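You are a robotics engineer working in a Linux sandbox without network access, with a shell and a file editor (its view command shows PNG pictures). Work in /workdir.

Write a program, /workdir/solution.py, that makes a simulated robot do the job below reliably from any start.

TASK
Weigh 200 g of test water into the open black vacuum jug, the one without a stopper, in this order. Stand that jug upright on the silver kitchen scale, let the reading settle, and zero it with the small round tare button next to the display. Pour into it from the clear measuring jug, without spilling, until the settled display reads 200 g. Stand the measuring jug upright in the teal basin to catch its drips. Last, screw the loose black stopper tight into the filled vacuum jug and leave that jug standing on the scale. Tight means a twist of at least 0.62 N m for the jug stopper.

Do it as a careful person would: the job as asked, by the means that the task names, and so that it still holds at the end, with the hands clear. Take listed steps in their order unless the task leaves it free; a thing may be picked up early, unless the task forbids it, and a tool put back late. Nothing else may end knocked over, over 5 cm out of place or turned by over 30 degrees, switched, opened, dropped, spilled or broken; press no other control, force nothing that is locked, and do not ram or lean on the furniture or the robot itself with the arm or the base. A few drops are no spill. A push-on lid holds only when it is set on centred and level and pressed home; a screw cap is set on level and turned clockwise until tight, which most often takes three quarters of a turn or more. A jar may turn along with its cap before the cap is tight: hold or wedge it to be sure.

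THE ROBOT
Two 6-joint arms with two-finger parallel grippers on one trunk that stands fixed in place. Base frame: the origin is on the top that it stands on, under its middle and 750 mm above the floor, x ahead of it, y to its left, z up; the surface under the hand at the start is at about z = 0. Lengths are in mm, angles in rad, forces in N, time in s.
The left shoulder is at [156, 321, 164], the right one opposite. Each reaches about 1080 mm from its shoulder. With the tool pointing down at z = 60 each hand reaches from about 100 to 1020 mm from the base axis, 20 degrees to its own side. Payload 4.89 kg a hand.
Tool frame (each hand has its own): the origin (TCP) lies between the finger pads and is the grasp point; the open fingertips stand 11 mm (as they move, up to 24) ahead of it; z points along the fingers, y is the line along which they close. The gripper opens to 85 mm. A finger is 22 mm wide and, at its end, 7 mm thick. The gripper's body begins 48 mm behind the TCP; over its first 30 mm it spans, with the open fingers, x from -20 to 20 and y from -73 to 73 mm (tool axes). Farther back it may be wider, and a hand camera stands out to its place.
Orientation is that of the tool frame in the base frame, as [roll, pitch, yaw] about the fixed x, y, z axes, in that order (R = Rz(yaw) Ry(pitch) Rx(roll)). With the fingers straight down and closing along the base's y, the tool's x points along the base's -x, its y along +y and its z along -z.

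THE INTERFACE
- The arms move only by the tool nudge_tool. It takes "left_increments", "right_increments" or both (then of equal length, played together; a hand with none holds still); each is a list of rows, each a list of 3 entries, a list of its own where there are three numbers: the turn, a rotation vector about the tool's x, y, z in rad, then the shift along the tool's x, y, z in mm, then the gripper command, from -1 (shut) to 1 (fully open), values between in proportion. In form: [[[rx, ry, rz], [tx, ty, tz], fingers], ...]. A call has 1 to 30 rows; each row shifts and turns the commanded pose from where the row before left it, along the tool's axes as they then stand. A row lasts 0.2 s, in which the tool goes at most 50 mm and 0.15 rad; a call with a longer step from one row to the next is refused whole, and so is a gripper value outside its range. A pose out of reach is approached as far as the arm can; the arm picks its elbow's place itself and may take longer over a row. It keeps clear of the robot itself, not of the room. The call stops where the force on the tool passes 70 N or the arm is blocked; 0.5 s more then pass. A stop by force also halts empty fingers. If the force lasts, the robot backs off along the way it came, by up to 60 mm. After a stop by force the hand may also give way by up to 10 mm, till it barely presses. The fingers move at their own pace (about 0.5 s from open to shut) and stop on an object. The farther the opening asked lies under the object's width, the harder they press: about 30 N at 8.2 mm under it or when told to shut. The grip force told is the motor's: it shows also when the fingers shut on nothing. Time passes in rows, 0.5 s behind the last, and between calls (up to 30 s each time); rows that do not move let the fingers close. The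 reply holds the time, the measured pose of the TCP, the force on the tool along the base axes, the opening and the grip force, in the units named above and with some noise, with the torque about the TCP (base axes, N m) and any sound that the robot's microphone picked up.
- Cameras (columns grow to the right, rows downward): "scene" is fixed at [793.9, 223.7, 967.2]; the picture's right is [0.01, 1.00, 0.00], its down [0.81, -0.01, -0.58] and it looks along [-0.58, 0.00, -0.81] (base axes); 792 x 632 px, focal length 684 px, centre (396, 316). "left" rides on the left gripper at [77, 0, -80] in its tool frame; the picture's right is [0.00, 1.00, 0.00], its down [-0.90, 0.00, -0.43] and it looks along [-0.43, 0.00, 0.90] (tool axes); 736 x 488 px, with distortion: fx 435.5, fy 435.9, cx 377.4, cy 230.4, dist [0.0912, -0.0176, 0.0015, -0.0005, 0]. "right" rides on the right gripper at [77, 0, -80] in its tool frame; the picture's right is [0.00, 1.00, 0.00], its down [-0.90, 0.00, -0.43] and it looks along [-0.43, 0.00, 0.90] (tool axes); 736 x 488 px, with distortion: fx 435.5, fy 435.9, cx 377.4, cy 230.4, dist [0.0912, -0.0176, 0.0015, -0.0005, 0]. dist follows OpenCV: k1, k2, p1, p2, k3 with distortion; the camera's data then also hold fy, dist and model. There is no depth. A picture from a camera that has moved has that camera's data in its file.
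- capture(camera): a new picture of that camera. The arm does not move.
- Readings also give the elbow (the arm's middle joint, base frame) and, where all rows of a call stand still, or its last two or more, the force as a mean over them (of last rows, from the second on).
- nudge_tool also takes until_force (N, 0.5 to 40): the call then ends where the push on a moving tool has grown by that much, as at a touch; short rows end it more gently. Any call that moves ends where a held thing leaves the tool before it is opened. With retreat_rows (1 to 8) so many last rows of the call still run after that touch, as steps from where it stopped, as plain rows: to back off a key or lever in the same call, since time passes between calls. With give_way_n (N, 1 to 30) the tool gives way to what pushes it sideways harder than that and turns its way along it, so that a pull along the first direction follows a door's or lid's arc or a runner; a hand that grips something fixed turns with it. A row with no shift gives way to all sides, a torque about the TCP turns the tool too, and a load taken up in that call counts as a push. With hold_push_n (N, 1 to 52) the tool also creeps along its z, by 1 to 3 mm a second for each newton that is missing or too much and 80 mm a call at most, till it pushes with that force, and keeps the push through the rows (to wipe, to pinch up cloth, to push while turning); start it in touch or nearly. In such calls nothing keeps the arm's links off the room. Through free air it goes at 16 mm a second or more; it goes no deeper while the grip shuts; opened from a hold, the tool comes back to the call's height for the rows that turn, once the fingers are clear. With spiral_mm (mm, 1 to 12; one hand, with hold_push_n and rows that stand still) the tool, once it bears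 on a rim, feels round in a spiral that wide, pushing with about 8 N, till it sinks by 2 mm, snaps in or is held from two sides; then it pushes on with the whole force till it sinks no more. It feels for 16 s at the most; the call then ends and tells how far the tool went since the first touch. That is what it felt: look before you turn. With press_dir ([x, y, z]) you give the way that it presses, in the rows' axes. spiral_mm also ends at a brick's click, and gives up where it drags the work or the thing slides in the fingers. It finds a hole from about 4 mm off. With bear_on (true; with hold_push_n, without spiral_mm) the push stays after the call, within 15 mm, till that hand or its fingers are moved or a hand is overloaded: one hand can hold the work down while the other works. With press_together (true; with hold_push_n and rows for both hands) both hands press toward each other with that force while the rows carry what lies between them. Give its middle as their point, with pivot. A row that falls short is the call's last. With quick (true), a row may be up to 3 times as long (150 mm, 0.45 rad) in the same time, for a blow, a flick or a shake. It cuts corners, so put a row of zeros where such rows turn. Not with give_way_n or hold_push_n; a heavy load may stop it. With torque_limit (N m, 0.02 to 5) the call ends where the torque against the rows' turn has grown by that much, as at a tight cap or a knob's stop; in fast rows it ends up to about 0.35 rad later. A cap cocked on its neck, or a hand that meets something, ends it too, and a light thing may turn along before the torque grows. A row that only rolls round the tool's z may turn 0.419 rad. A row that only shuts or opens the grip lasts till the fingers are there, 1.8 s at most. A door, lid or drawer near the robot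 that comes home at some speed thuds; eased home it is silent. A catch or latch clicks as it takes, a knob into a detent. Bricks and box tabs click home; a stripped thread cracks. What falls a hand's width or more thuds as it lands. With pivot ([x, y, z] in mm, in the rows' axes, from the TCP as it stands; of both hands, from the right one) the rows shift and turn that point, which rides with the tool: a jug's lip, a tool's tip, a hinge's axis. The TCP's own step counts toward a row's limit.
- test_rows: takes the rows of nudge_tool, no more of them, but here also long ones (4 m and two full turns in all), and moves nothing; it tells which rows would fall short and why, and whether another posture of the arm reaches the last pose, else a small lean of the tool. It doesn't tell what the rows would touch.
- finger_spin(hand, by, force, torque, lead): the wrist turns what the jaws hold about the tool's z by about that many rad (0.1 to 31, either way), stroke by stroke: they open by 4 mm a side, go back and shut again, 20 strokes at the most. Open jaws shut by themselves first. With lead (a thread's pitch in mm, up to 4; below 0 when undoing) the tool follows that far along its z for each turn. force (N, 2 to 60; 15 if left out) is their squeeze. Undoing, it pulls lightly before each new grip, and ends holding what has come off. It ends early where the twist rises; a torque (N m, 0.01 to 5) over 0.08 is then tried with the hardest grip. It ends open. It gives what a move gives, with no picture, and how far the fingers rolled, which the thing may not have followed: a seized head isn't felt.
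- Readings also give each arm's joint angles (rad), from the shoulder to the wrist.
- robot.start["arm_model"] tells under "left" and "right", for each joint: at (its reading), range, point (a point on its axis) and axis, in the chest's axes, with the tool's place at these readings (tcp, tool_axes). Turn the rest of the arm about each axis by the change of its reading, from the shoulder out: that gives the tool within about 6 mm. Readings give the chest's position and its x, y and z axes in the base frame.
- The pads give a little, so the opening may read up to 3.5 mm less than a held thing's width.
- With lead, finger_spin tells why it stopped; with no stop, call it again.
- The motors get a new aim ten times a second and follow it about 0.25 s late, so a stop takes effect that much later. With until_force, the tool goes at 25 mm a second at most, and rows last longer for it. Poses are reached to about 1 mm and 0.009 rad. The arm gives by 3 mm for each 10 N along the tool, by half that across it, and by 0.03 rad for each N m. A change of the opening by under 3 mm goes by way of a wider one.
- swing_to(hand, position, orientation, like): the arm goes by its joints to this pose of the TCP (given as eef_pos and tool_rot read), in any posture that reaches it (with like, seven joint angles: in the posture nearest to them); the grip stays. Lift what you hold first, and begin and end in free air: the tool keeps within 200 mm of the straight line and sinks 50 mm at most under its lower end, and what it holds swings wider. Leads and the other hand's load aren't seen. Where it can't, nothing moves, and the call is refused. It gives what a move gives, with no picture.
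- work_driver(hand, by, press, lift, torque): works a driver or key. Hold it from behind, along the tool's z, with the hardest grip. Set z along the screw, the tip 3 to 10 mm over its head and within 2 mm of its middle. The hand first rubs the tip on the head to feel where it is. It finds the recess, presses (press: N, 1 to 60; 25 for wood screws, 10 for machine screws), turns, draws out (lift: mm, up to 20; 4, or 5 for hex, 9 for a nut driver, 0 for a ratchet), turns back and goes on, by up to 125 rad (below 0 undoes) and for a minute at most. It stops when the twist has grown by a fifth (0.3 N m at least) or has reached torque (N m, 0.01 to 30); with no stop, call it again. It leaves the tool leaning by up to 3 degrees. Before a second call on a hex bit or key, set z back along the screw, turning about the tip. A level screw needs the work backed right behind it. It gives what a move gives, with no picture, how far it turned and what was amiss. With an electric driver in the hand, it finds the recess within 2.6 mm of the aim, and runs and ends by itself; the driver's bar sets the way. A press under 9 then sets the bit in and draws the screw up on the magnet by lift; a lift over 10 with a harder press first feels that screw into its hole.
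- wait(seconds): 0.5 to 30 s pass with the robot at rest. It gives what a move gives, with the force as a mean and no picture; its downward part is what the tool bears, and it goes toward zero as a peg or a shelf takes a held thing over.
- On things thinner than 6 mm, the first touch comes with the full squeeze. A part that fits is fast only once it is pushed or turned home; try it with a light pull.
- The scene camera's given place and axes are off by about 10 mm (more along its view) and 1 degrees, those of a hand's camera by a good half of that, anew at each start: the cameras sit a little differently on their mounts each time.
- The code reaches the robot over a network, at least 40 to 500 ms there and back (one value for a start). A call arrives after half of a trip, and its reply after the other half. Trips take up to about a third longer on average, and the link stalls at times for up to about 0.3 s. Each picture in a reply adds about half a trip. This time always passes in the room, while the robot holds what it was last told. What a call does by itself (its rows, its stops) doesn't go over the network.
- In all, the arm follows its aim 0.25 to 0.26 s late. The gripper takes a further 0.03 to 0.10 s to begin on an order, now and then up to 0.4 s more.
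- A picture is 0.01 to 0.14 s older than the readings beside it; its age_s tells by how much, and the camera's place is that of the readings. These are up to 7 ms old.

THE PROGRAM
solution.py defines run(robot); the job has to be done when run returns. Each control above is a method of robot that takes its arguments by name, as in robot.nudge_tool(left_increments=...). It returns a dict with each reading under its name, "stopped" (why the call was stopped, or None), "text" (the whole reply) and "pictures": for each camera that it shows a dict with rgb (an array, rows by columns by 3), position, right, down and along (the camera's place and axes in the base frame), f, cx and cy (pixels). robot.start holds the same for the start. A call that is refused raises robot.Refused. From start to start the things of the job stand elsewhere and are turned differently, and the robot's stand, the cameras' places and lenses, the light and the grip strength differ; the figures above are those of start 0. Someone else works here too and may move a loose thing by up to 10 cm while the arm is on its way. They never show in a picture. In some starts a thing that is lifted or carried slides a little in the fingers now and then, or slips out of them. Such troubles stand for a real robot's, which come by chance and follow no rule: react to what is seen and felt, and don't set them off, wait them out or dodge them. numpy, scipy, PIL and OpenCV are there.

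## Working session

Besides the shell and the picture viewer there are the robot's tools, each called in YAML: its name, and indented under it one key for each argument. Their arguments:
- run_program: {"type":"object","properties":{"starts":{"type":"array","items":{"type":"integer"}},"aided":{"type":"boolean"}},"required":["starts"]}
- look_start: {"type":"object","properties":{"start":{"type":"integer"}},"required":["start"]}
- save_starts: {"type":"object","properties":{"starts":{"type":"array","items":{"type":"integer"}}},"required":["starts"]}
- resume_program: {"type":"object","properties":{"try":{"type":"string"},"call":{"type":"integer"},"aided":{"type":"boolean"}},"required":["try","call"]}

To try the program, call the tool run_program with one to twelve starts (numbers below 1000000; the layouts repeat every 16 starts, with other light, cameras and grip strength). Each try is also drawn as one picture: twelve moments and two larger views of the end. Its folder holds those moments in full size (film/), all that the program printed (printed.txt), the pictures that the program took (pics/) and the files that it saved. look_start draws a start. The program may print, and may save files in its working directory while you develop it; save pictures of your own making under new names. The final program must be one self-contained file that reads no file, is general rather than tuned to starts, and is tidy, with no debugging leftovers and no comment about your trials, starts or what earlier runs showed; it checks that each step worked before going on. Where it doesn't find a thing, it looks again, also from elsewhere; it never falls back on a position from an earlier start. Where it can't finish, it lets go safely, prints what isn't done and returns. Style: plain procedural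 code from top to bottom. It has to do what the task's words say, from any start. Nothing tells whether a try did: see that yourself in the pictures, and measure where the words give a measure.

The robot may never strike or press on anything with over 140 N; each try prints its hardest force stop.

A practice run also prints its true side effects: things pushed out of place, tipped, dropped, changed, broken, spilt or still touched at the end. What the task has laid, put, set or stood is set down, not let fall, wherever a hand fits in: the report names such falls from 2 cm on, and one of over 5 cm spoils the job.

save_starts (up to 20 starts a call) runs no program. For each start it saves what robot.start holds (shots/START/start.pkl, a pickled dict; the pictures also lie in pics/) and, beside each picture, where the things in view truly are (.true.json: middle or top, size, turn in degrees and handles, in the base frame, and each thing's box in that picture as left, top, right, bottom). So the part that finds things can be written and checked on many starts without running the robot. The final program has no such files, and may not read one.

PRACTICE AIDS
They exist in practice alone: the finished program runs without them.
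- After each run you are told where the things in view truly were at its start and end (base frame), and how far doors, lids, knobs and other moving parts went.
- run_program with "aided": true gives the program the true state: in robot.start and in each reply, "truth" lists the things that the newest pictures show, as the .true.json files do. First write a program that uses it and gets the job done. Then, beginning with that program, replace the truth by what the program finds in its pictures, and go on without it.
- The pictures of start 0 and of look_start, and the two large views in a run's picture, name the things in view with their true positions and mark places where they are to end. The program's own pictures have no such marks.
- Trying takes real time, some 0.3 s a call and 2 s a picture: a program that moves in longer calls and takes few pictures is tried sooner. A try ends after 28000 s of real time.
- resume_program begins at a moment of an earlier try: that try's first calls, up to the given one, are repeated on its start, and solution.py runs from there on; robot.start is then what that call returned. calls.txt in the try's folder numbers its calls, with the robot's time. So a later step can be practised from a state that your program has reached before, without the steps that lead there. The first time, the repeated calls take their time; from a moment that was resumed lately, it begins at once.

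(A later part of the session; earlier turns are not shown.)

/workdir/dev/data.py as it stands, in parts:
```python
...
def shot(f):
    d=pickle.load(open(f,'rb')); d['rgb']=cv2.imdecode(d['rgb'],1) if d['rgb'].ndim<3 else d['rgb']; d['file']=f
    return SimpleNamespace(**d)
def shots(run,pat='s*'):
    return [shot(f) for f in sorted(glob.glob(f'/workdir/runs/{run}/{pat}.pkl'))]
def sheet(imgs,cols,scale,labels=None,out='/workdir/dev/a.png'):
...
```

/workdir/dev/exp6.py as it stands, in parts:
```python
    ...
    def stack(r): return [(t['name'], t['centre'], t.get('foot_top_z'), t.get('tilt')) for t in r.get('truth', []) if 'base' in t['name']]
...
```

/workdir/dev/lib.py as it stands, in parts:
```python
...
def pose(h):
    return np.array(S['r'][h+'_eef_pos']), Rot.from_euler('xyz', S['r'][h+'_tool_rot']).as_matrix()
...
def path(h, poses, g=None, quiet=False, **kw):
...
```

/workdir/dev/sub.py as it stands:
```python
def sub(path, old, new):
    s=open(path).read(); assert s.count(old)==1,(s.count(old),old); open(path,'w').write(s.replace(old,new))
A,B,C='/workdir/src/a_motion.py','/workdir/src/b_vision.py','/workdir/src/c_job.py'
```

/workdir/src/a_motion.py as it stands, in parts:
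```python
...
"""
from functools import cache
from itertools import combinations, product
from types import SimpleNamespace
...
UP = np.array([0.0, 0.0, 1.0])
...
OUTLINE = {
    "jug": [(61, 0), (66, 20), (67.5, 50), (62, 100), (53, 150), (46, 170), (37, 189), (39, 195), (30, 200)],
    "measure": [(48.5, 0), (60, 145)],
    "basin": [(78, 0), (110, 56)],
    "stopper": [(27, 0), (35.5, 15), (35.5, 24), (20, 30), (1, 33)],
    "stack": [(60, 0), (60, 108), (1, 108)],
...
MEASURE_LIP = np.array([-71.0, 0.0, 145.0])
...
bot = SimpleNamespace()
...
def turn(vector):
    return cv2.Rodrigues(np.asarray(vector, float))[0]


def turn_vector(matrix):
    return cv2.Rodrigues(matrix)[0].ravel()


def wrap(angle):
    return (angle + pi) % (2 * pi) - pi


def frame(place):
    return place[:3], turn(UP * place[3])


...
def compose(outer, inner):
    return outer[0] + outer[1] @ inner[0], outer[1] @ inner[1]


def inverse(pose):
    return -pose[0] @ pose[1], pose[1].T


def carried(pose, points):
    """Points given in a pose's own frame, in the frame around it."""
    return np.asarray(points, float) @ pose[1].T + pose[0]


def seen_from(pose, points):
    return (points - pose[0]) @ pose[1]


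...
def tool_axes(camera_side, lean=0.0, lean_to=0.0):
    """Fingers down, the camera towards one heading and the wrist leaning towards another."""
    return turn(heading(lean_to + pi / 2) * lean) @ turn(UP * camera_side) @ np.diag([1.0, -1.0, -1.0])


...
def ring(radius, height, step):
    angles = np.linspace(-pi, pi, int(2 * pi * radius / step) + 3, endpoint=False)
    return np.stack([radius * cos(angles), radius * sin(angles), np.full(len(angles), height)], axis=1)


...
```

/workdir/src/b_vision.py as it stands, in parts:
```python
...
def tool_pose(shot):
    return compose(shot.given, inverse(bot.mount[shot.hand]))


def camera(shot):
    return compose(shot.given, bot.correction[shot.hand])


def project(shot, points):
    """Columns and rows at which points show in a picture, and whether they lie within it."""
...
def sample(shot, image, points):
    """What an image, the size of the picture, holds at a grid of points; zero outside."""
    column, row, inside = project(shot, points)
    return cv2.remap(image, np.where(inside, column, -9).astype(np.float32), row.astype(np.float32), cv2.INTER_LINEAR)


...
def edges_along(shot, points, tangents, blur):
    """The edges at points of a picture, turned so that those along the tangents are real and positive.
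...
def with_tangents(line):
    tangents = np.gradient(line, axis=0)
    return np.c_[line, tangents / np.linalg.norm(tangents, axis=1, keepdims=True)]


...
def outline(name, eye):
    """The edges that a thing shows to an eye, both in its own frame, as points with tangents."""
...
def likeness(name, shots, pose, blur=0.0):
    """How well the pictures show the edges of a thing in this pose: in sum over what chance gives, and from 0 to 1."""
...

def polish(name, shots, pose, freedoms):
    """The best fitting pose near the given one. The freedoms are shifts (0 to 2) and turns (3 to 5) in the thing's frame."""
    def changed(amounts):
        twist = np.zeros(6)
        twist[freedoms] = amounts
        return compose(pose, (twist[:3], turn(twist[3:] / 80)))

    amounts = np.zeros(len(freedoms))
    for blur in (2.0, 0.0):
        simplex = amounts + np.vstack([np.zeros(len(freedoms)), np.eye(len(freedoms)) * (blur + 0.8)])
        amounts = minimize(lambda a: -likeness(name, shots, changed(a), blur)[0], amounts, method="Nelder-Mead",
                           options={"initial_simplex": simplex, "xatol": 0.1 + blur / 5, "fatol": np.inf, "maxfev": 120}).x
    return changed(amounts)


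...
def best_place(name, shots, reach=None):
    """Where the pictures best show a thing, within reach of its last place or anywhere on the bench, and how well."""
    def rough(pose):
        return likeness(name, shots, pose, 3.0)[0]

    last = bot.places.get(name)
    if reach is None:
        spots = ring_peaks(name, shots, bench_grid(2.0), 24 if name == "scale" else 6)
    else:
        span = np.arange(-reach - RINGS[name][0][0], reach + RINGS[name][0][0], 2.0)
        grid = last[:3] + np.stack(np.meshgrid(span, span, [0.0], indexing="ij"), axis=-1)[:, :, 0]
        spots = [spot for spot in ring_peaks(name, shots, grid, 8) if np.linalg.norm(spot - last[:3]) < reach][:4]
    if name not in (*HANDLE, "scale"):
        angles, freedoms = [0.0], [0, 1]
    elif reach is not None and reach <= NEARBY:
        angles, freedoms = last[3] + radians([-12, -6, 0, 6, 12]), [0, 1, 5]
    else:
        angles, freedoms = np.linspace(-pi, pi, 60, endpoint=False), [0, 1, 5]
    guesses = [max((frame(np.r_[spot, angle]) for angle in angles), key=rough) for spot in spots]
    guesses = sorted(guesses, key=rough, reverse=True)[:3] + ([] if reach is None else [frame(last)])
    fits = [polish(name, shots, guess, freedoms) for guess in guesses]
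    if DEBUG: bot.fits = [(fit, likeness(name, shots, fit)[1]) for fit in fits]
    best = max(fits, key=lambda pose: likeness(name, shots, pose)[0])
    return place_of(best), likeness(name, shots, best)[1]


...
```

```bash
cd /workdir; cat > dev/vis.py <<'E'
import sys; sys.path.insert(0,'/workdir/dev')
from data import *
import data,time
DEBUG=False
exec(open('/workdir/src/a_motion.py').read()); exec(open('/workdir/src/b_vision.py').read())
np.set_printoptions(precision=2,suppress=True,linewidth=200)
bot.correction={}; bot.mount={}; bot.places={}
def use(s):
    bot.correction[s.hand]=s.correction; bot.mount[s.hand]=s.mount; bot.places=dict(s.believed); return s
def load(run,pat='s*'):
    S=data.shots(run,pat)
    for s in S:
        s.edges=None
        if isinstance(s.load,dict): s.load=SimpleNamespace(**s.load)
        use(s)
    return S
def draw(s,name,pose,im=None,col=(255,0,0)):
    use(s); im=s.rgb.copy() if im is None else im
    L=outline(name,seen_from(pose,camera(s)[0])); c,r,i=project(s,carried(pose,L[:,:3]))
    for x,y in zip(c[i],r[i]): cv2.circle(im,(int(round(x)),int(round(y))),1,col,-1)
    return im
def err(p,t,name):
    d=p-t; d[3]=np.degrees(wrap(d[3])) if name in('jug','measure','scale') else 0; return d[[0,1,3]]
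E
cat > /tmp/t.py <<'E'
exec(open('/workdir/dev/vis.py').read())
S=load('014_start17','s217*')+load('014_start17','s266*')+load('014_start21','s133*')+load('014_start21','s139*')
I=[]
for s in S:
    use(s); P=compose(tool_pose(s),s.load.pose); I.append(draw(s,'measure',P)); print(s.truth['measuring jug'])
sheet(I,2,1.0)
E
python3 /tmp/t.py
```

```text
{'name': 'measuring jug', 'centre': [357.0, -62.0, 90.0], 'size': [173.0, 120.0, 145.0], 'yaw': -90.0, 'tilt': 0, 'foot_top_z': [16.0, 163.0], 'handles': [[358.0, -142.0, 98.0]]}
{'name': 'measuring jug', 'centre': [198.0, 26.0, 227.0], 'size': [173.0, 120.0, 145.0], 'yaw': -90.0, 'tilt': 25, 'foot_top_z': [125.0, 330.0], 'handles': [[198.0, -44.0, 268.0]]}
{'name': 'measuring jug', 'centre': [425.0, -186.0, 89.0], 'size': [173.0, 120.0, 145.0], 'yaw': 112.0, 'tilt': 0, 'foot_top_z': [16.0, 162.0], 'handles': [[395.0, -111.0, 96.0]]}
{'name': 'measuring jug', 'centre': [259.0, -102.0, 224.0], 'size': [173.0, 120.0, 145.0], 'yaw': -90.0, 'tilt': 22, 'foot_top_z': [124.0, 325.0], 'handles': [[260.0, -174.0, 262.0]]}
```

View /workdir/dev/a.png

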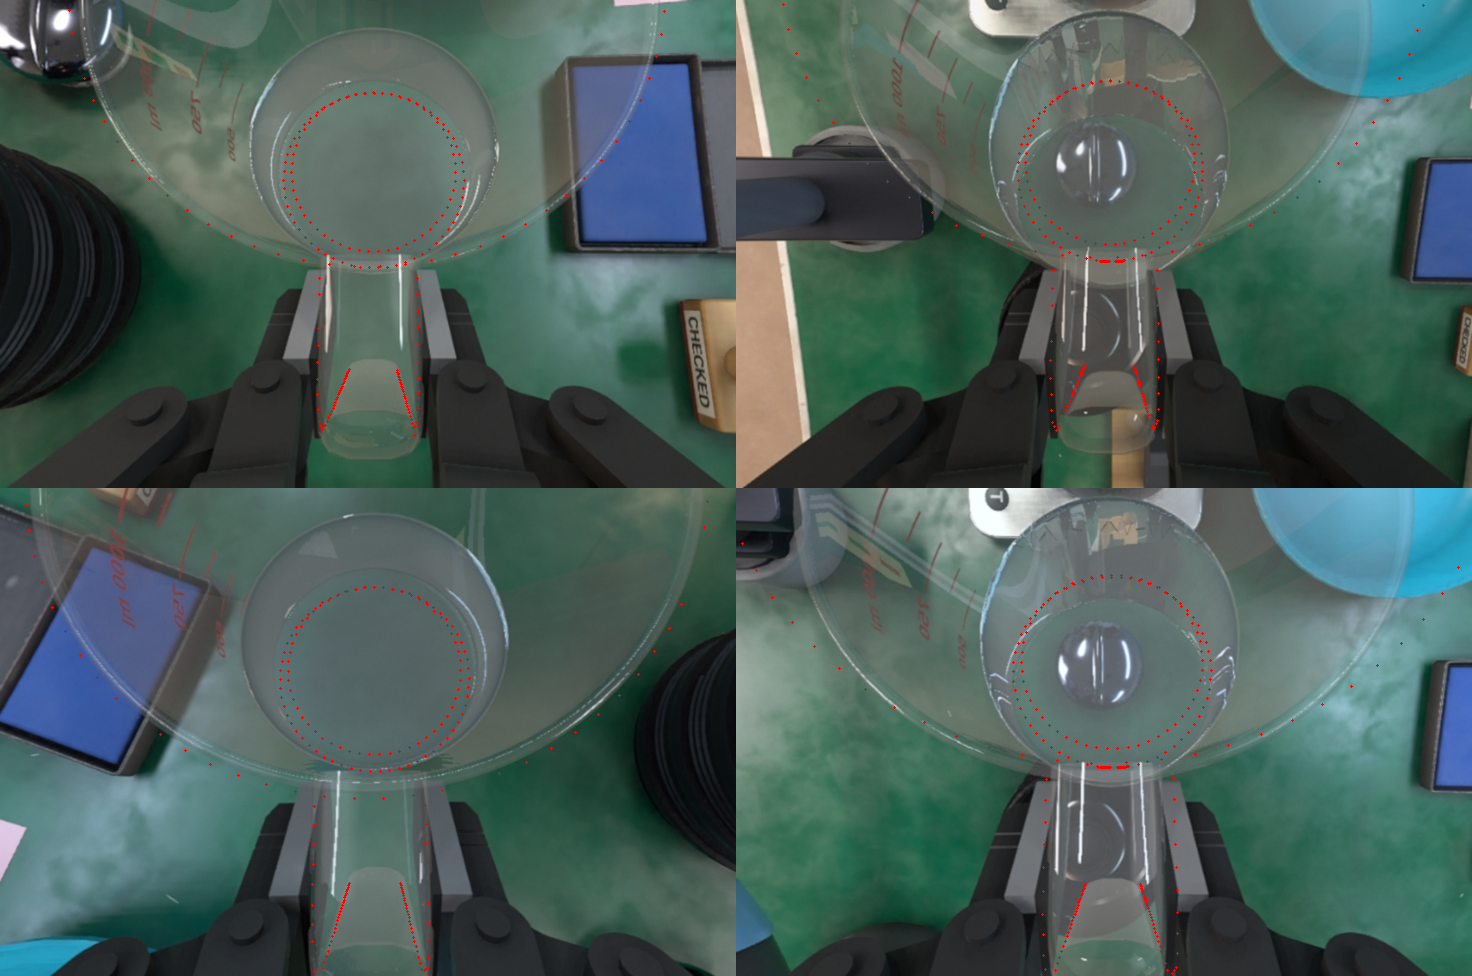

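```bash
cd /workdir; cat >> dev/vis.py <<'E'
def true_measure(s):
    """true pose of the measuring jug from truth (tilt toward the lip assumed)"""
    t=s.truth['measuring jug']; c=np.array(t['centre'],float); h=np.array(t['handles'][0],float)
    yaw=radians(t['yaw']); R=turn(UP*yaw)@turn([0,-radians(t['tilt']),0])
    return c-R@np.array([15,0,72.5]),R
E
cat > /tmp/t.py <<'E'
exec(open('/workdir/dev/vis.py').read())
S=load('014_start17','s217*')+load('014_start17','s210*')+load('014_start21','s133*')+load('014_start30','s344*')
I=[]
for s in S:
    use(s); P=true_measure(s)
    z,a=np.meshgrid(np.arange(152,0,-.4),radians(np.arange(-180,180,.4)),indexing='ij')
    r=48.5+11.5*z/145
    im=sample(s,s.rgb,carried(P,np.stack([r*cos(a),r*sin(a),z],-1)))
    for k in range(-180,180,30): cv2.putText(im,str(k),(int((k+180)/.4),375),0,.4,(255,255,0)); im[360:,int((k+180)/.4)]=255
    for k in range(10,150,10): cv2.putText(im,str(k),(0,int((152-k)/.4)),0,.4,(255,255,0)); im[int((152-k)/.4),25:35]=255
    I.append(im); print(seen_from(P,camera(s)[0]))
sheet(I,2,1.0)
E
python3 /tmp/t.py
```

```text
[ 65.79   2.61 229.49]
[ 72.18   4.13 237.9 ]
[ 59.79   1.78 219.23]
[ 62.48  -0.48 232.13]
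```

View /workdir/dev/a.png

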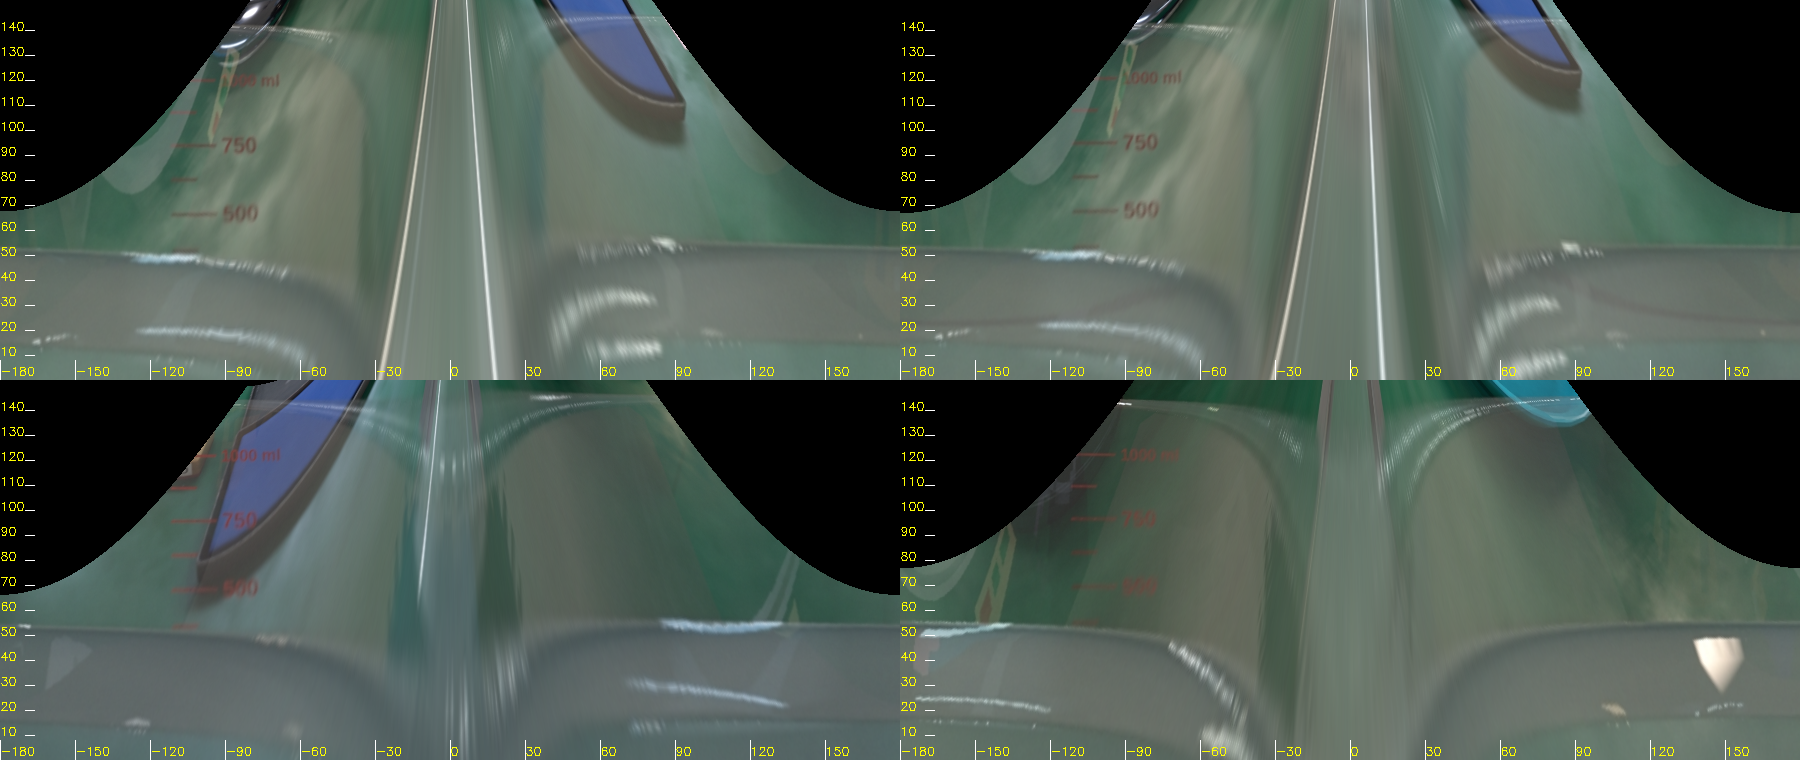

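```bash
cd /workdir; grep -h "confirm<stand_jug" runs/014_*/log.txt | grep "place scale" | cut -c1-150; cat > /tmp/t.py <<'E'
exec(open('/workdir/dev/vis.py').read())
S=load('014_start17','s059*')+load('014_start17','s101*')+load('014_start16','s061*')+load('014_start19','s060*')+load('014_start24','s059*')+load('014_start30','s057*')
I=[]
for s in S:
    use(s); P=compose(tool_pose(s),s.load.pose); I.append(draw(s,'scale',frame(s.believed['scale']),draw(s,'jug',P),(0,0,255))); print(s.truth['vacuum jug'], P[0])
sheet(I,3,.8)
E
python3 /tmp/t.py; cat runs/015_start30/log.txt | cut -c1-400 | head -20
```

```text
61 134s place scale locate<confirm<stand_jug_on_scale 1 15.0 [173.4 123.8   0.    0.5] q 0.07 err [ 0.4 -1.2  0.   0.5] LOW
104 204s place scale locate<confirm<stand_jug_on_scale 1 15.0 [173.7 123.5   0.    0.7] q 0.07 err [ 0.7 -1.5  0.   0.7] LOW
152 278s place scale locate<confirm<stand_jug_on_scale 1 15.0 [170.1 125.7   0.   -1. ] q 0.07 err [-2.9  0.7  0.  -1. ] LOW
200 352s place scale locate<confirm<stand_jug_on_scale 1 15.0 [174.3 123.6   0.    0.9] q 0.07 err [ 1.3 -1.4  0.   0.9] LOW
59 143s place scale locate<confirm<stand_jug_on_scale 1 15.0 [111.8 147.1   0.   -0. ] q 0.11 err [ 2.8 -0.9  0.  -0. ] LOW
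101 225s place scale locate<confirm<stand_jug_on_scale 1 15.0 [109.5 147.3   0.   -0.1] q 0.50 err [ 0.5 -0.7  0.  -0.1] 
143 292s place scale locate<confirm<stand_jug_on_scale 1 15.0 [109.6 147.5   0.   -0.1] q 0.55 err [ 0.6 -0.5  0.  -0.1] 
60 151s place scale locate<confirm<stand_jug_on_scale 1 15.0 [107.   -3.    0.   -0.1] q 0.38 err [ 0.  -1.   0.  -0.1] LOW
102 238s place scale locate<confirm<stand_jug_on_scale 1 15.0 [106.9  -3.1   0.   -0.2] q 0.37 err [-0.1 -1.1  0.  -0.2] LOW
144 324s place scale locate<confirm<stand_jug_on_scale 1 15.0 [107.3  -3.    0.    0. ] q 0.40 err [ 0.3 -1.   0.   0. ] LOW
188 412s place scale locate<confirm<stand_jug_on_scale 1 15.0 [107.4  -3.1   0.   -0.1] q 0.39 err [ 0.4 -1.1  0.  -0.1] LOW
59 170s place scale locate<confirm<stand_jug_on_scale 1 15.0 [172.5  17.6   0.   -0. ] q 0.69 err [-0.5  0.6  0.  -0. ] 
59 145s place scale locate<confirm<stand_jug_on_scale 1 15.0 [136.6  -1.7   0.    0.2] q 0.12 err [3.6 0.3 0.  0.2] LOW
106 235s place scale locate<confirm<stand_jug_on_scale 1 15.0 [132.2  -1.9   0.    0.6] q 0.13 err [-0.8  0.1  0.   0.6] LOW
150 322s place scale locate<confirm<stand_jug_on_scale 1 15.0 [132.3  -2.    0.    0.6] q 0.13 err [-0.7  0.   0.   0.6] LOW
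192 405s place scale locate<confirm<stand_jug_on_scale 1 15.0 [132.   -1.6   0.    0.1] q 0.13 err [-1.   0.4  0.   0.1] LOW
57 130s place scale locate<confirm<stand_jug_on_scale 1 15.0 [ 145.2 -100.9    0.    -0.2] q 0.44 err [ 0.2  1.1  0.  -0.2] LOW
98 201s place scale locate<confirm<stand_jug_on_scale 1 15.0 [ 145.7 -100.8    0.     0. ] q 0.45 err [0.7 1.2 0.  0. ] LOW
145 276s place scale locate<confirm<stand_jug_on_scale 1 15.0 [ 145.6 -100.8    0.    -0.1] q 0.45 err [ 0.6  1.2  0.  -0.1] LOW
186 347s place scale locate<confirm<stand_jug_on_scale 1 15.0 [ 146.1 -100.7    0.     0.1] q 0.46 err [1.1 1.3 0.  0.1] 
{'name': 'vacuum jug', 'centre': [219.0, 202.0, 131.0], 'size': [173.0, 135.0, 200.0], 'yaw': -180.0, 'tilt': 0, 'foot_top_z': [30.0, 231.0], 'handles': [[300.0, 202.0, 152.0]]} [199.41 200.99  30.89]
{'name': 'vacuum jug', 'centre': [230.0, 202.0, 132.0], 'size': [173.0, 135.0, 200.0], 'yaw': 180.0, 'tilt': 6, 'foot_top_z': [22.0, 241.0], 'handles': [[309.0, 201.0, 162.0]]} [201.1  202.72  30.43]
{'name': 'vacuum jug', 'centre': [280.0, 180.0, 128.0], 'size': [173.0, 135.0, 200.0], 'yaw': -180.0, 'tilt': 0, 'foot_top_z': [28.0, 229.0], 'handles': [[361.0, 180.0, 150.0]]} [261.66 179.25  29.14]
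{'name': 'vacuum jug', 'centre': [216.0, 52.0, 130.0], 'size': [173.0, 135.0, 200.0], 'yaw': -179.0, 'tilt': 0, 'foot_top_z': [30.0, 230.0], 'handles': [[298.0, 53.0, 152.0]]} [197.59  50.88  30.19]
{'name': 'vacuum jug', 'centre': [240.0, 54.0, 128.0], 'size': [173.0, 135.0, 200.0], 'yaw': -179.0, 'tilt': 1, 'foot_top_z': [27.0, 229.0], 'handles': [[321.0, 55.0, 149.0]]} [221.32  53.95  28.81]
{'name': 'vacuum jug', 'centre': [252.0, -46.0, 130.0], 'size': [173.0, 135.0, 200.0], 'yaw': -179.0, 'tilt': 0, 'foot_top_z': [30.0, 231.0], 'handles': [[333.0, -45.0, 152.0]]} [235.33 -46.32  30.91]
4 12s shut left experiment 0.1 [ 0.1 -0.7  0.1]
4 12s    room experiment 60 11
[ 15.  50. -20.]
   plan [115.25   4.74 240.71] [ 1.11 -0.19  0.    2.02  1.82  1.57  0.07]
   plan [155.44 -17.84 293.27] [ 1.05 -0.14  0.    1.84  1.69  1.57  0.01]
   plan [216.81 -52.32 373.53] [ 0.98 -0.02  0.    1.53  1.5   1.57 -0.07]
   plan [257.01 -74.89 426.09] [ 0.94  0.08  0.    1.28  1.36  1.57 -0.11]
   plan [254.47 -80.16 422.88] [ 0.95  0.09  0.    1.29  1.37  1.58 -0.04]
   plan [228.03 -97.32 388.84] [1.04 0.1  0.   1.36 1.46 1.63 0.29]
   plan [ 189.37 -122.41  339.09] [1.15 0.17 0.   1.4  1.51 1.7  0.76]
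   plan [ 153.27 -145.84  292.61] [1.23 0.27 0.   1.37 1.48 1.72 1.19]
   plan [ 133.51 -158.66  267.18] [1.27 0.34 0.   1.34 1.45 1.7  1.41]
   plan [ 132.12 -159.57  265.38] [1.27 0.34 0.   1.34 1.45 1.7  1.42]
5 18s    OFF go<chatty<travel 26 [ 176.9 -129.7  323.4] [ 132.12 -159.57  265.38] [1.18 0.2  0.   1.4  1.5  1.71 0.9 ] ['left hand out of reach, approached as far as the arm can: row 21 (row 21: the arm would meet the other arm; short by 21.0 mm and 0.122 rad)', "left joints allow a turn about the tool's z of: [3.84, -2.094]"]
time: 17.5
left_eef_pos: [176.9, -129.7, 323.4]
left_tool_rot: [2.981, 0.054, 2.852]
left_force: [0.5, -0.4, -0.1]
left_torque: [0.04, 0.01, 0.01]
left_width: 0.1
```

View /workdir/dev/a.png

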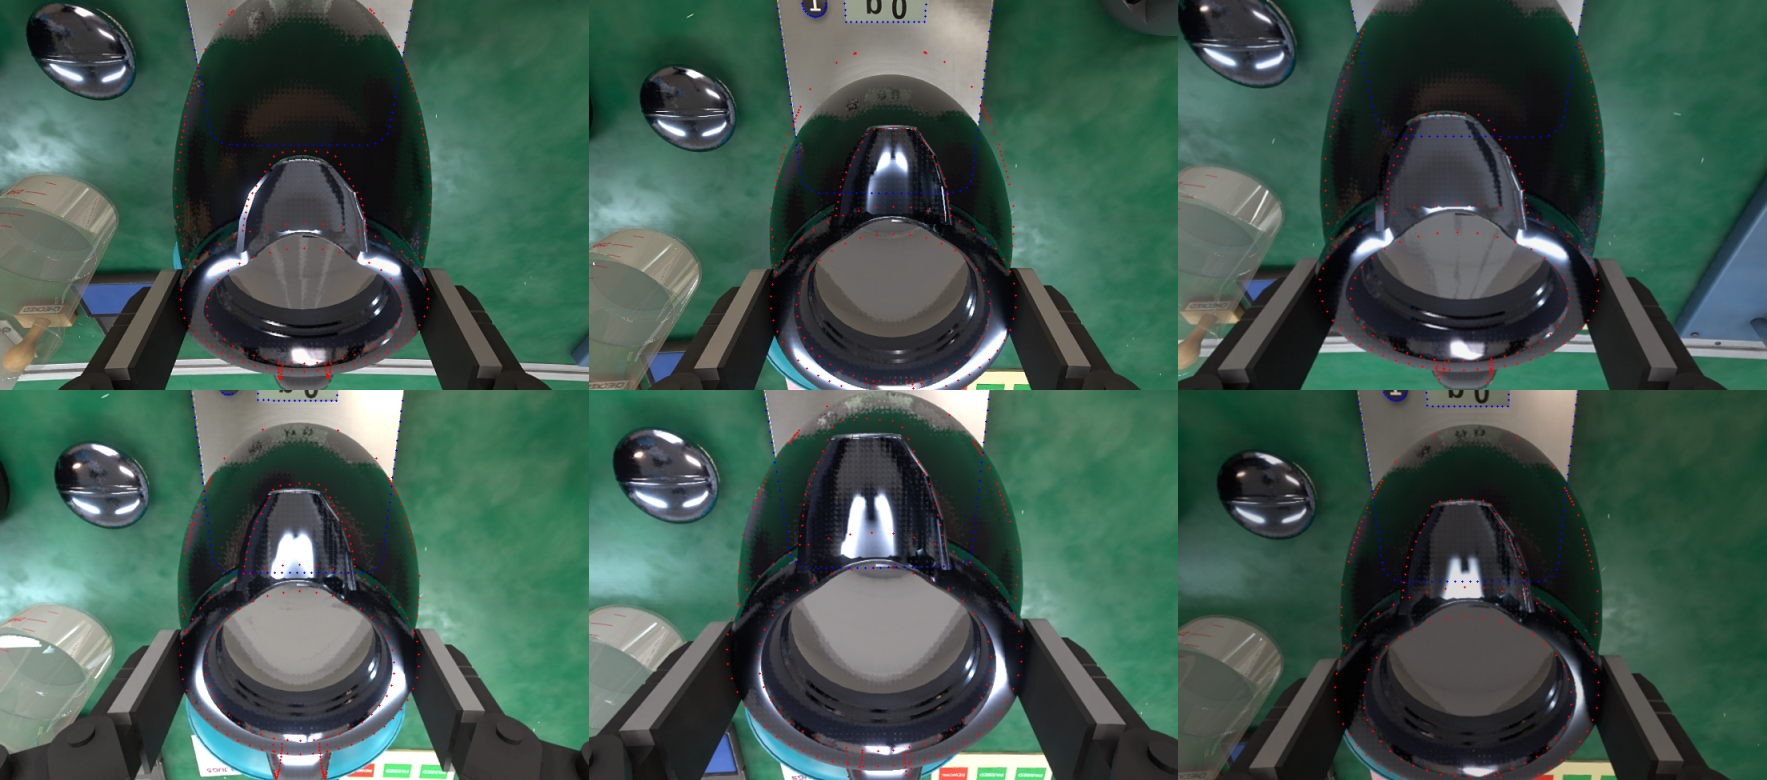

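```bash
cd /workdir; ls runs/009_start0 runs/009_start2 | grep "_r_" | tr '\n' ' '; cat > /tmp/t.py <<'E'
exec(open('/workdir/dev/vis.py').read())
S=load('014_start17','s217*')+load('014_start17','s394*')+load('014_start21','s133*')+load('014_start21','s199*')+load('014_start30','s344*')+load('014_start30','s348*')
I=[]
for s in S:
    use(s); P=true_measure(s)
    r,a=np.meshgrid(np.arange(66,54,-.1),radians(np.arange(-110,110,.4)),indexing='ij')
    im=sample(s,s.rgb,carried(P,np.stack([r*cos(a),r*sin(a),145+0*r],-1)))
    for k in range(56,66,2): cv2.putText(im,str(k),(0,int((66-k)/.1)),0,.4,(255,255,0)); im[int((66-k)/.1),25:35]=255
    l=np.log(s.rgb.astype(np.float32)+20); red=l[...,0]-l[...,1]
    z,a=np.meshgrid(np.arange(130,50,-.4),radians(np.arange(-130,-50,.4)),indexing='ij'); r=48.5+11.5*z/145
    pts=carried(P,np.stack([r*cos(a),r*sin(a),z],-1)); m=sample(s,red,pts); m=m-cv2.GaussianBlur(m,(0,0),6)
    m=np.dstack([128+m*700]*3); im=np.vstack([im,np.zeros((80,550,3))])
    I.append(np.hstack([im,sample(s,s.rgb,pts),m]))
sheet(I,2,1.0)
E
python3 /tmp/t.py
```

```text
s004_r_survey.pkl s006_r_survey.pkl s008_r_survey.pkl s011_r_survey.pkl s063_r_inspect_jug.pkl s065_r_inspect_jug.pkl s068_r_inspect_measure.pkl s071_r_inspect_measure.pkl s073_r_inspect_measure.pkl s080_r_pour.pkl s082_r_pour.pkl s086_r_pour.pkl s089_r_pour.pkl s091_r_pour.pkl s096_r_pour.pkl s101_r_pour.pkl s121_r_pour.pkl s127_r_stand_measure_in_basin.pkl s134_r_stand_measure_in_basin.pkl s139_r_inspect_jug.pkl s141_r_inspect_jug.pkl s143_r_inspect_stopper.pkl s145_r_inspect_stopper.pkl s151_r_screw_stopper.pkl s156_r_screw_stopper.pkl s159_r_screw_stopper.pkl s163_r_screw_stopper.pkl s167_r_screw_stopper.pkl s169_r_screw_stopper.pkl s178_r_screw_stopper.pkl s191_r_screw_stopper.pkl s197_r_screw_stopper.pkl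 s200_r_screw_stopper.pkl s004_r_survey.pkl s006_r_survey.pkl s008_r_survey.pkl s011_r_survey.pkl s068_r_inspect_jug.pkl s070_r_inspect_jug.pkl s073_r_inspect_measure.pkl s076_r_inspect_measure.pkl s078_r_inspect_measure.pkl s085_r_pour.pkl s087_r_pour.pkl s091_r_pour.pkl s094_r_pour.pkl s096_r_pour.pkl s099_r_pour.pkl s103_r_pour.pkl s123_r_pour.pkl s129_r_stand_measure_in_basin.pkl s134_r_stand_measure_in_basin.pkl s139_r_inspect_jug.pkl s141_r_inspect_jug.pkl s143_r_inspect_stopper.pkl s145_r_inspect_stopper.pkl s150_r_screw_stopper.pkl s155_r_screw_stopper.pkl s158_r_screw_stopper.pkl s162_r_screw_stopper.pkl s167_r_screw_stopper.pkl s169_r_screw_stopper.pkl s178_r_screw_stopper.pkl s191_r_screw_stopper.pkl s194_r_screw_stopper.pkl 
```

View /workdir/dev/a.png

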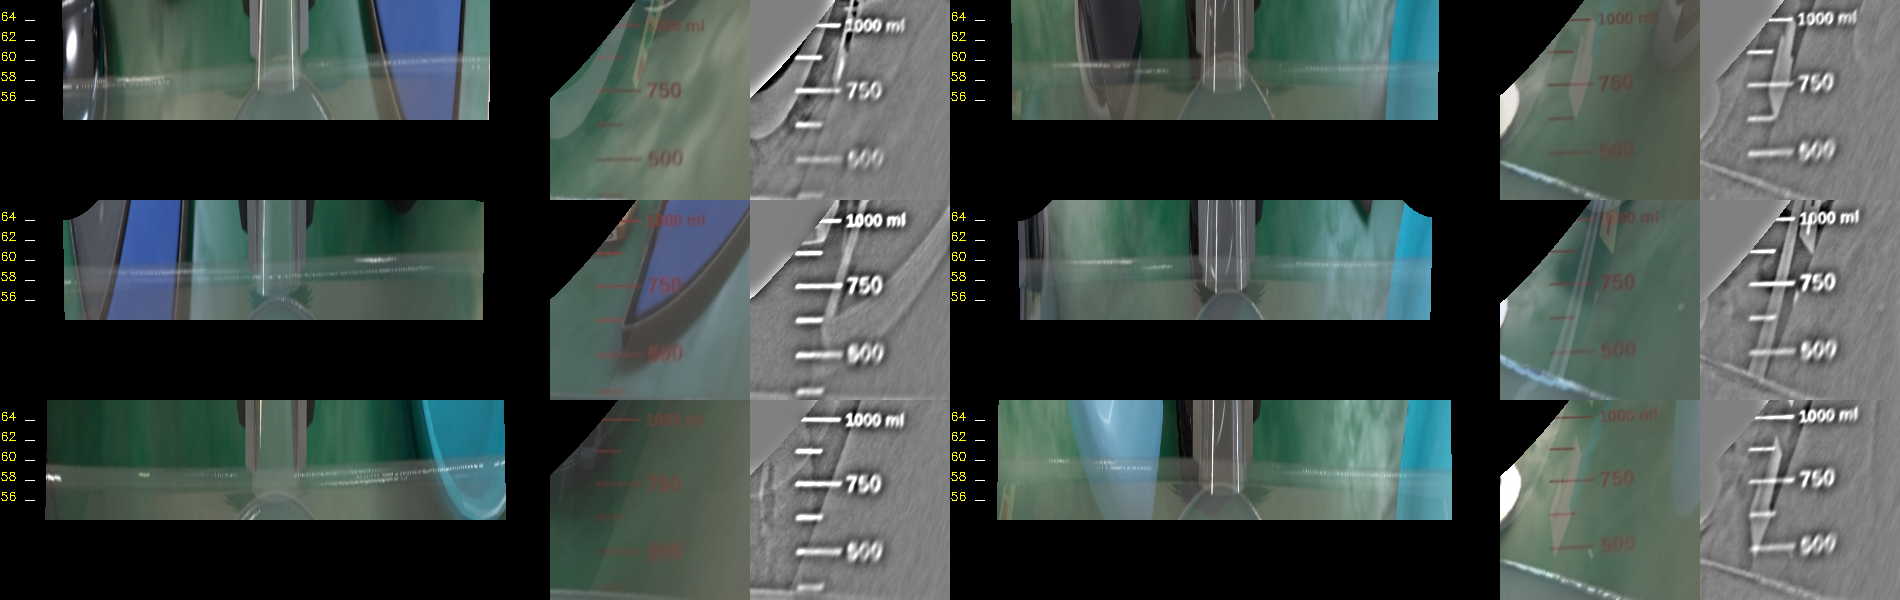

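```bash
cd /workdir; cat > /tmp/e.py <<'E'
exec(open('/workdir/dev/sub.py').read())
sub(B,'''def polish(name, shots, pose, freedoms):
    """The best fitting pose near the given one. The freedoms are shifts (0 to 2) and turns (3 to 5) in the thing's frame."""
    def changed(amounts):
        twist = np.zeros(6)
        twist[freedoms] = amounts
        return compose(pose, (twist[:3], turn(twist[3:] / 80)))

    amounts = np.zeros(len(freedoms))
    for blur in (2.0, 0.0):
        simplex = amounts + np.vstack([np.zeros(len(freedoms)), np.eye(len(freedoms)) * (blur + 0.8)])
        amounts = minimize(lambda a: -likeness(name, shots, changed(a), blur)[0], amounts, method="Nelder-Mead",
                           options={"initial_simplex": simplex, "xatol": 0.1 + blur / 5, "fatol": np.inf, "maxfev": 120}).x
    return changed(amounts)
''','''def polish(score, pose, freedoms, blurs=(2.0, 0.0)):
    """The best scoring pose near the given one. The freedoms are shifts (0 to 2) and turns (3 to 5) in its own frame."""
    def changed(amounts):
        twist = np.zeros(6)
        twist[freedoms] = amounts
        return compose(pose, (twist[:3], turn(twist[3:] / 80)))

    amounts = np.zeros(len(freedoms))
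    for blur in blurs:
        simplex = amounts + np.vstack([np.zeros(len(freedoms)), np.eye(len(freedoms)) * (blur + 0.8)])
        options = {"initial_simplex": simplex, "xatol": 0.1 + blur / 5, "fatol": np.inf, "maxfev": 40 * len(freedoms)}
        amounts = minimize(lambda a: -score(changed(a), blur)[0], amounts, method="Nelder-Mead", options=options).x
    return changed(amounts)
''')
sub(B,"fits = [polish(name, shots, guess, freedoms) for guess in guesses]","fits = [polish(partial(likeness, name, shots), guess, freedoms) for guess in guesses]")
sub(B,"    if DEBUG: bot.fits = [(fit, likeness(name, shots, fit)[1]) for fit in fits]\n","")
sub(A,"from functools import cache\n","from contextlib import suppress\nfrom functools import cache, partial\n")
E
python3 /tmp/e.py; cat > /tmp/t.py <<'E'
exec(open('/workdir/dev/vis.py').read())
TICKS=[(67.7,-94),(81.5,-101.5),(95.2,-94),(108.7,-101.5),(122,-94)]
@cache
def tick_pattern():
    height,angle=np.mgrid[60:130:0.5,-121:-92:0.5]
    ink=sum((np.abs(height-z)<0.8)&(angle>-111.5)&(angle<end) for z,end in TICKS).astype(np.float32)
    radius=np.interp(height,*np.transpose(OUTLINE['measure'])[::-1])
    return np.stack([radius*cos(radians(angle)),radius*sin(radians(angle)),height],-1),ink[5:-5]
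@cache
def rim(): return np.vstack([with_tangents(ring(r,145,2)) for r in (RI,RO)])
RI,RO=58.0,59.9
def held(shot,pose,blur=0.0):
    L=rim(); along=edges_along(shot,carried(pose,L[:,:3]),L[:,3:]@pose[1].T,blur/2); along=along[np.isfinite(along)]
    m=(np.maximum(along.real,0)**4/(np.abs(along)+1e-6)**3).mean()
    wall,ink=tick_pattern(); 
    c=np.log(sample(shot,shot.rgb,carried(pose,wall)).astype(np.float32)+20); red=c[...,0]-c[...,1]
    ridge=np.clip(red[5:-5]-np.maximum(red[:-10],red[10:]),0,.12)
    k=np.corrcoef(ridge.ravel(),cv2.GaussianBlur(ink,(0,0),1+1.5*blur).ravel())[0,1]
    if blur: k=np.corrcoef(cv2.GaussianBlur(ridge,(0,0),blur).ravel(),cv2.GaussianBlur(ink,(0,0),1+blur).ravel())[0,1]
    return m+k,(m,k)
def about(pose,z): return compose(pose,(UP*z,np.eye(3)))
for run in ('014_start17','014_start21','014_start30'):
  for s in load(run,'s*check_load*'):
    use(s); s.load=None; t0=time.time(); tool=tool_pose(s); T=true_measure(s)
    g=(np.array([74.,0,122]),tool_axes(pi,radians(35),0)); nominal=inverse(g)
    score=lambda p,b=0.0: held(s,about(p,-120),b)
    G=[about(compose(compose(tool,(np.array([x,0.,z]),turn([0,a,0]))),nominal),120) for x in (0,-4,4,-8,8) for z in (0,-4,4,8) for a in (0,-.05,.05,-.1,.1,-.16,.16)]
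    G=sorted(G,key=lambda p:-score(p,3.0)[0])[:3]
    F=[polish(score,p,[0,1,2,4]) for p in G]; best=max(F,key=lambda p:score(p)[0]); b6=polish(score,best,[0,1,2,3,4,5],(0.0,))
    out=''
    for b in (best,b6):
        P=about(b,-120); d=compose(inverse(T),P)
        out+=' | %s lip %s rot %s %s'%(np.round(carried(d,(15,0,72.5))-(15,0,72.5),1),np.round(carried(d,MEASURE_LIP)-MEASURE_LIP,1),np.round(np.degrees(turn_vector(d[1])),1),np.round(score(b)[1],2))
    d=compose(g,compose(inverse(tool),P))
    print(run[-2:],s.file.split('/')[-1][:4],out,'inhand',np.round(carried(d,(74,0,122))-(74,0,122),1),np.round(np.degrees(turn_vector(d[1])),1),'%.1fs'%(time.time()-t0))
E
python3 /tmp/t.py
```

```text
17 s217  | [-0.4  0.8 -0.5] lip [-0.2  0.5 -0.2] rot [0.1 0.2 0.1] [0.37 0.78] | [-0.7  1.1 -1. ] lip [-0.3 -0.5 -0.6] rot [-0.6  0.3  1.6] [0.49 0.83] inhand [-3.2  2.3 -2.5] [-0.7  0.3  1.5] 1.0s
17 s262  | [-1.2  0.3 -0.7] lip [1.2 0.  2.1] rot [ 0.3  1.9 -0.1] [0.49 0.74] | [-0.4  0.1 -0.8] lip [ 1.3 -0.8  1.1] rot [-0.3  1.3  0.8] [0.51 0.84] inhand [-3.1  1.4 -3.1] [-0.6  0.2  0.9] 0.8s
17 s266  | [ 0.2  0.5 -0.5] lip [1.1 0.1 0.5] rot [ 0.3  0.7 -0. ] [0.34 0.85] | [ 0.2  0.7 -0.7] lip [ 1.1 -0.5  0.3] rot [-0.3  0.7  1.1] [0.41 0.89] inhand [-3.7  1.6 -5.3] [-0.7 -3.8  1.1] 1.2s
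17 s324  | [-1.1  0.2 -1. ] lip [ 0.9 -0.6  1.3] rot [0.1 1.5 0.5] [0.47 0.78] | [-0.5  0.3 -1. ] lip [ 0.9 -1.9  0.5] rot [-0.4  1.   1.9] [0.49 0.84] inhand [-3.3  2.1 -3.2] [-0.5 -0.1  1.4] 1.2s
17 s328  | [-0.4  0.4 -0.6] lip [1.6 0.4 1.7] rot [0.  1.6 0. ] [0.45 0.8 ] | [-0.   0.5 -0.7] lip [ 1.5 -0.5  1.1] rot [-0.4  1.2  1. ] [0.48 0.86] inhand [-3.2  1.5 -3.4] [-0.4 -0.1  1. ] 0.7s
17 s390  | [-1.4  0.7 -0.3] lip [ 1.  -0.4  2.5] rot [0.3 1.9 0.5] [0.45 0.76] | [-0.5  0.8  0.2] lip [ 0.9 -1.1  1.8] rot [-0.   1.1  1.3] [0.48 0.84] inhand [-3.   1.1 -1. ] [-0.4 -0.   0.8] 0.7s
17 s394  | [ 0.5 -0.5  1. ] lip [ 0.1 -0.3  0.5] rot [ 0.3 -0.3 -0.5] [0.4  0.79] | [-0.8 -0.5 -0.8] lip [-0.  -0.8  0.1] rot [-0.2  0.6  0.3] [0.46 0.86] inhand [-3.   0.9 -2.2] [-0.5  0.2  0.8] 0.7s
21 s133  | [ 1.4 -0.1  1.4] lip [0.4 0.6 0.1] rot [ 0.  -0.9 -0.5] [0.45 0.77] | [ 1.3 -0.2  1.4] lip [0.6 0.5 0.6] rot [ 0.1 -0.5 -0.6] [0.46 0.77] inhand [-3.7 -0.9  1.2] [ 0.1 -0.5 -0.1] 0.8s
21 s139  | [-0.3 -0.2  0. ] lip [ 1.  -1.   1.6] rot [0.2 1.  0.4] [0.42 0.78] | [ 0.5 -0.2  0. ] lip [ 1.  -2.   0.6] rot [-0.3  0.4  1.5] [0.44 0.88] inhand [-5.2  1.2 -3.6] [-0.6 -2.9  1.1] 1.0s
21 s193  | [-0.9  0.7  0.5] lip [-0.6  0.5  0.9] rot [0.1 0.2 0.1] [0.46 0.77] | [-1.1  1.   0.1] lip [-0.8 -0.6  0.4] rot [-0.6  0.2  1.6] [0.58 0.81] inhand [-4.7  2.2  0.5] [-0.7  0.4  1.4] 1.0s
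21 s199  | [-0.6 -0.3  0.5] lip [-0.  -0.6  1.1] rot [0.  0.4 0.2] [0.41 0.75] | [-0.5  0.1  0.4] lip [-0.1 -2.1  0.9] rot [-0.4  0.3  1.8] [0.49 0.83] inhand [-5.2  2.1  1. ] [-0.4 -0.1  1.6] 0.7s
21 s256  | [-0.8 -0.7 -0.8] lip [ 0.6 -0.8  0.8] rot [-0.   1.1  0.1] [0.33 0.87] | [-1.1 -0.6 -0.8] lip [ 0.6 -0.9  1.1] rot [0.  1.3 0.2] [0.34 0.86] inhand [-4.5 -1.3 -4.4] [ 0.  -0.6  0.1] 0.8s
21 s262  | [ 1.5 -1.1  0.5] lip [ 0.5  0.1 -0.7] rot [-0.4 -0.8 -0.5] [0.35 0.81] | [ 1.4 -1.2  0.5] lip [ 0.5  0.6 -0.7] rot [-0.4 -0.7 -0.8] [0.37 0.81] inhand [-4.8 -1.4 -0.4] [-0.  -2.6 -0.3] 0.9s
21 s312  | [ 0.9 -0.4  0.9] lip [ 0.4 -0.1  0.3] rot [-0.2 -0.4 -0. ] [0.44 0.8 ] | [-0.2  0.3  0. ] lip [-0.1 -1.5  0.1] rot [-1.1  0.   2.1] [0.6  0.84] inhand [-4.7  2.9 -0.3] [-0.9  0.1  2.1] 1.0s
21 s318  | [ 1.8 -0.8  0.9] lip [ 0.6 -1.4 -0.5] rot [ 0.3 -0.9  0.1] [0.39 0.8 ] | [ 1.8 -0.7  1.1] lip [ 0.6 -1.6 -0.3] rot [ 0.4 -0.9  0.3] [0.4  0.79] inhand [-4.1 -0.7  1.7] [ 0.1 -1.   0.1] 0.9s
30 s344  | [-2.2 -0.1 -0.3] lip [-0.7  0.2  1.5] rot [-0.1  1.2 -0. ] [0.55 0.81] | [-0.6  0.   0.4] lip [-0.8 -0.7  0.3] rot [-0.8 -0.1  1.2] [0.61 0.88] inhand [-5.3  2.6 -1.4] [-0.7  0.3  1.2] 0.9s
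30 s348  | [-1.  -1.4 -0.4] lip [ 0.  -0.6  0.7] rot [-0.2  0.8 -0.4] [0.4  0.81] | [-1.2 -1.2 -0.8] lip [-0.1 -1.4  0.5] rot [-0.6  0.8  0.6] [0.46 0.87] inhand [-5.6  2.1 -2.9] [-0.4  1.   1. ] 0.9s
30 s402  | [-2.6 -0.7 -0.2] lip [-1.5 -0.   1.1] rot [-0.4  0.9 -0.1] [0.54 0.83] | [-1.5 -0.4  0.4] lip [-1.4 -0.9  0.5] rot [-1.   0.1  1.1] [0.59 0.88] inhand [-5.4  2.4 -1.4] [-0.6  0.1  1.2] 0.9s
30 s407  | [-2.2 -0.9 -0.6] lip [-0.8 -1.2  1.1] rot [-0.1  1.1  0.3] [0.44 0.78] | [-1.7 -0.8 -0.9] lip [-0.8 -3.1  0.2] rot [-0.6  0.7  2.1] [0.47 0.88] inhand [-5.6  3.1 -2.5] [-0.5  0.5  1.8] 0.9s
30 s463  | [-2.6 -0.3 -1. ] lip [-0.5  0.4  1.4] rot [ 0.1  1.6 -0.5] [0.53 0.78] | [-1.3 -0.  -0.4] lip [-0.4 -0.8  0.6] rot [-0.6  0.7  1.1] [0.58 0.88] inhand [-5.6  2.7 -1.8] [-0.7  0.3  1.6] 0.9s
30 s468  | [-0.8 -1.6  0.6] lip [-0.2 -0.8  1.3] rot [-0.5  0.5 -0.1] [0.36 0.77] | [-1.1 -1.8 -0.7] lip [-0.2 -1.   0.2] rot [-1.2  0.7  0.5] [0.41 0.89] inhand [-5.4  1.  -2.6] [-0.8  0.   0.6] 0.9s
```

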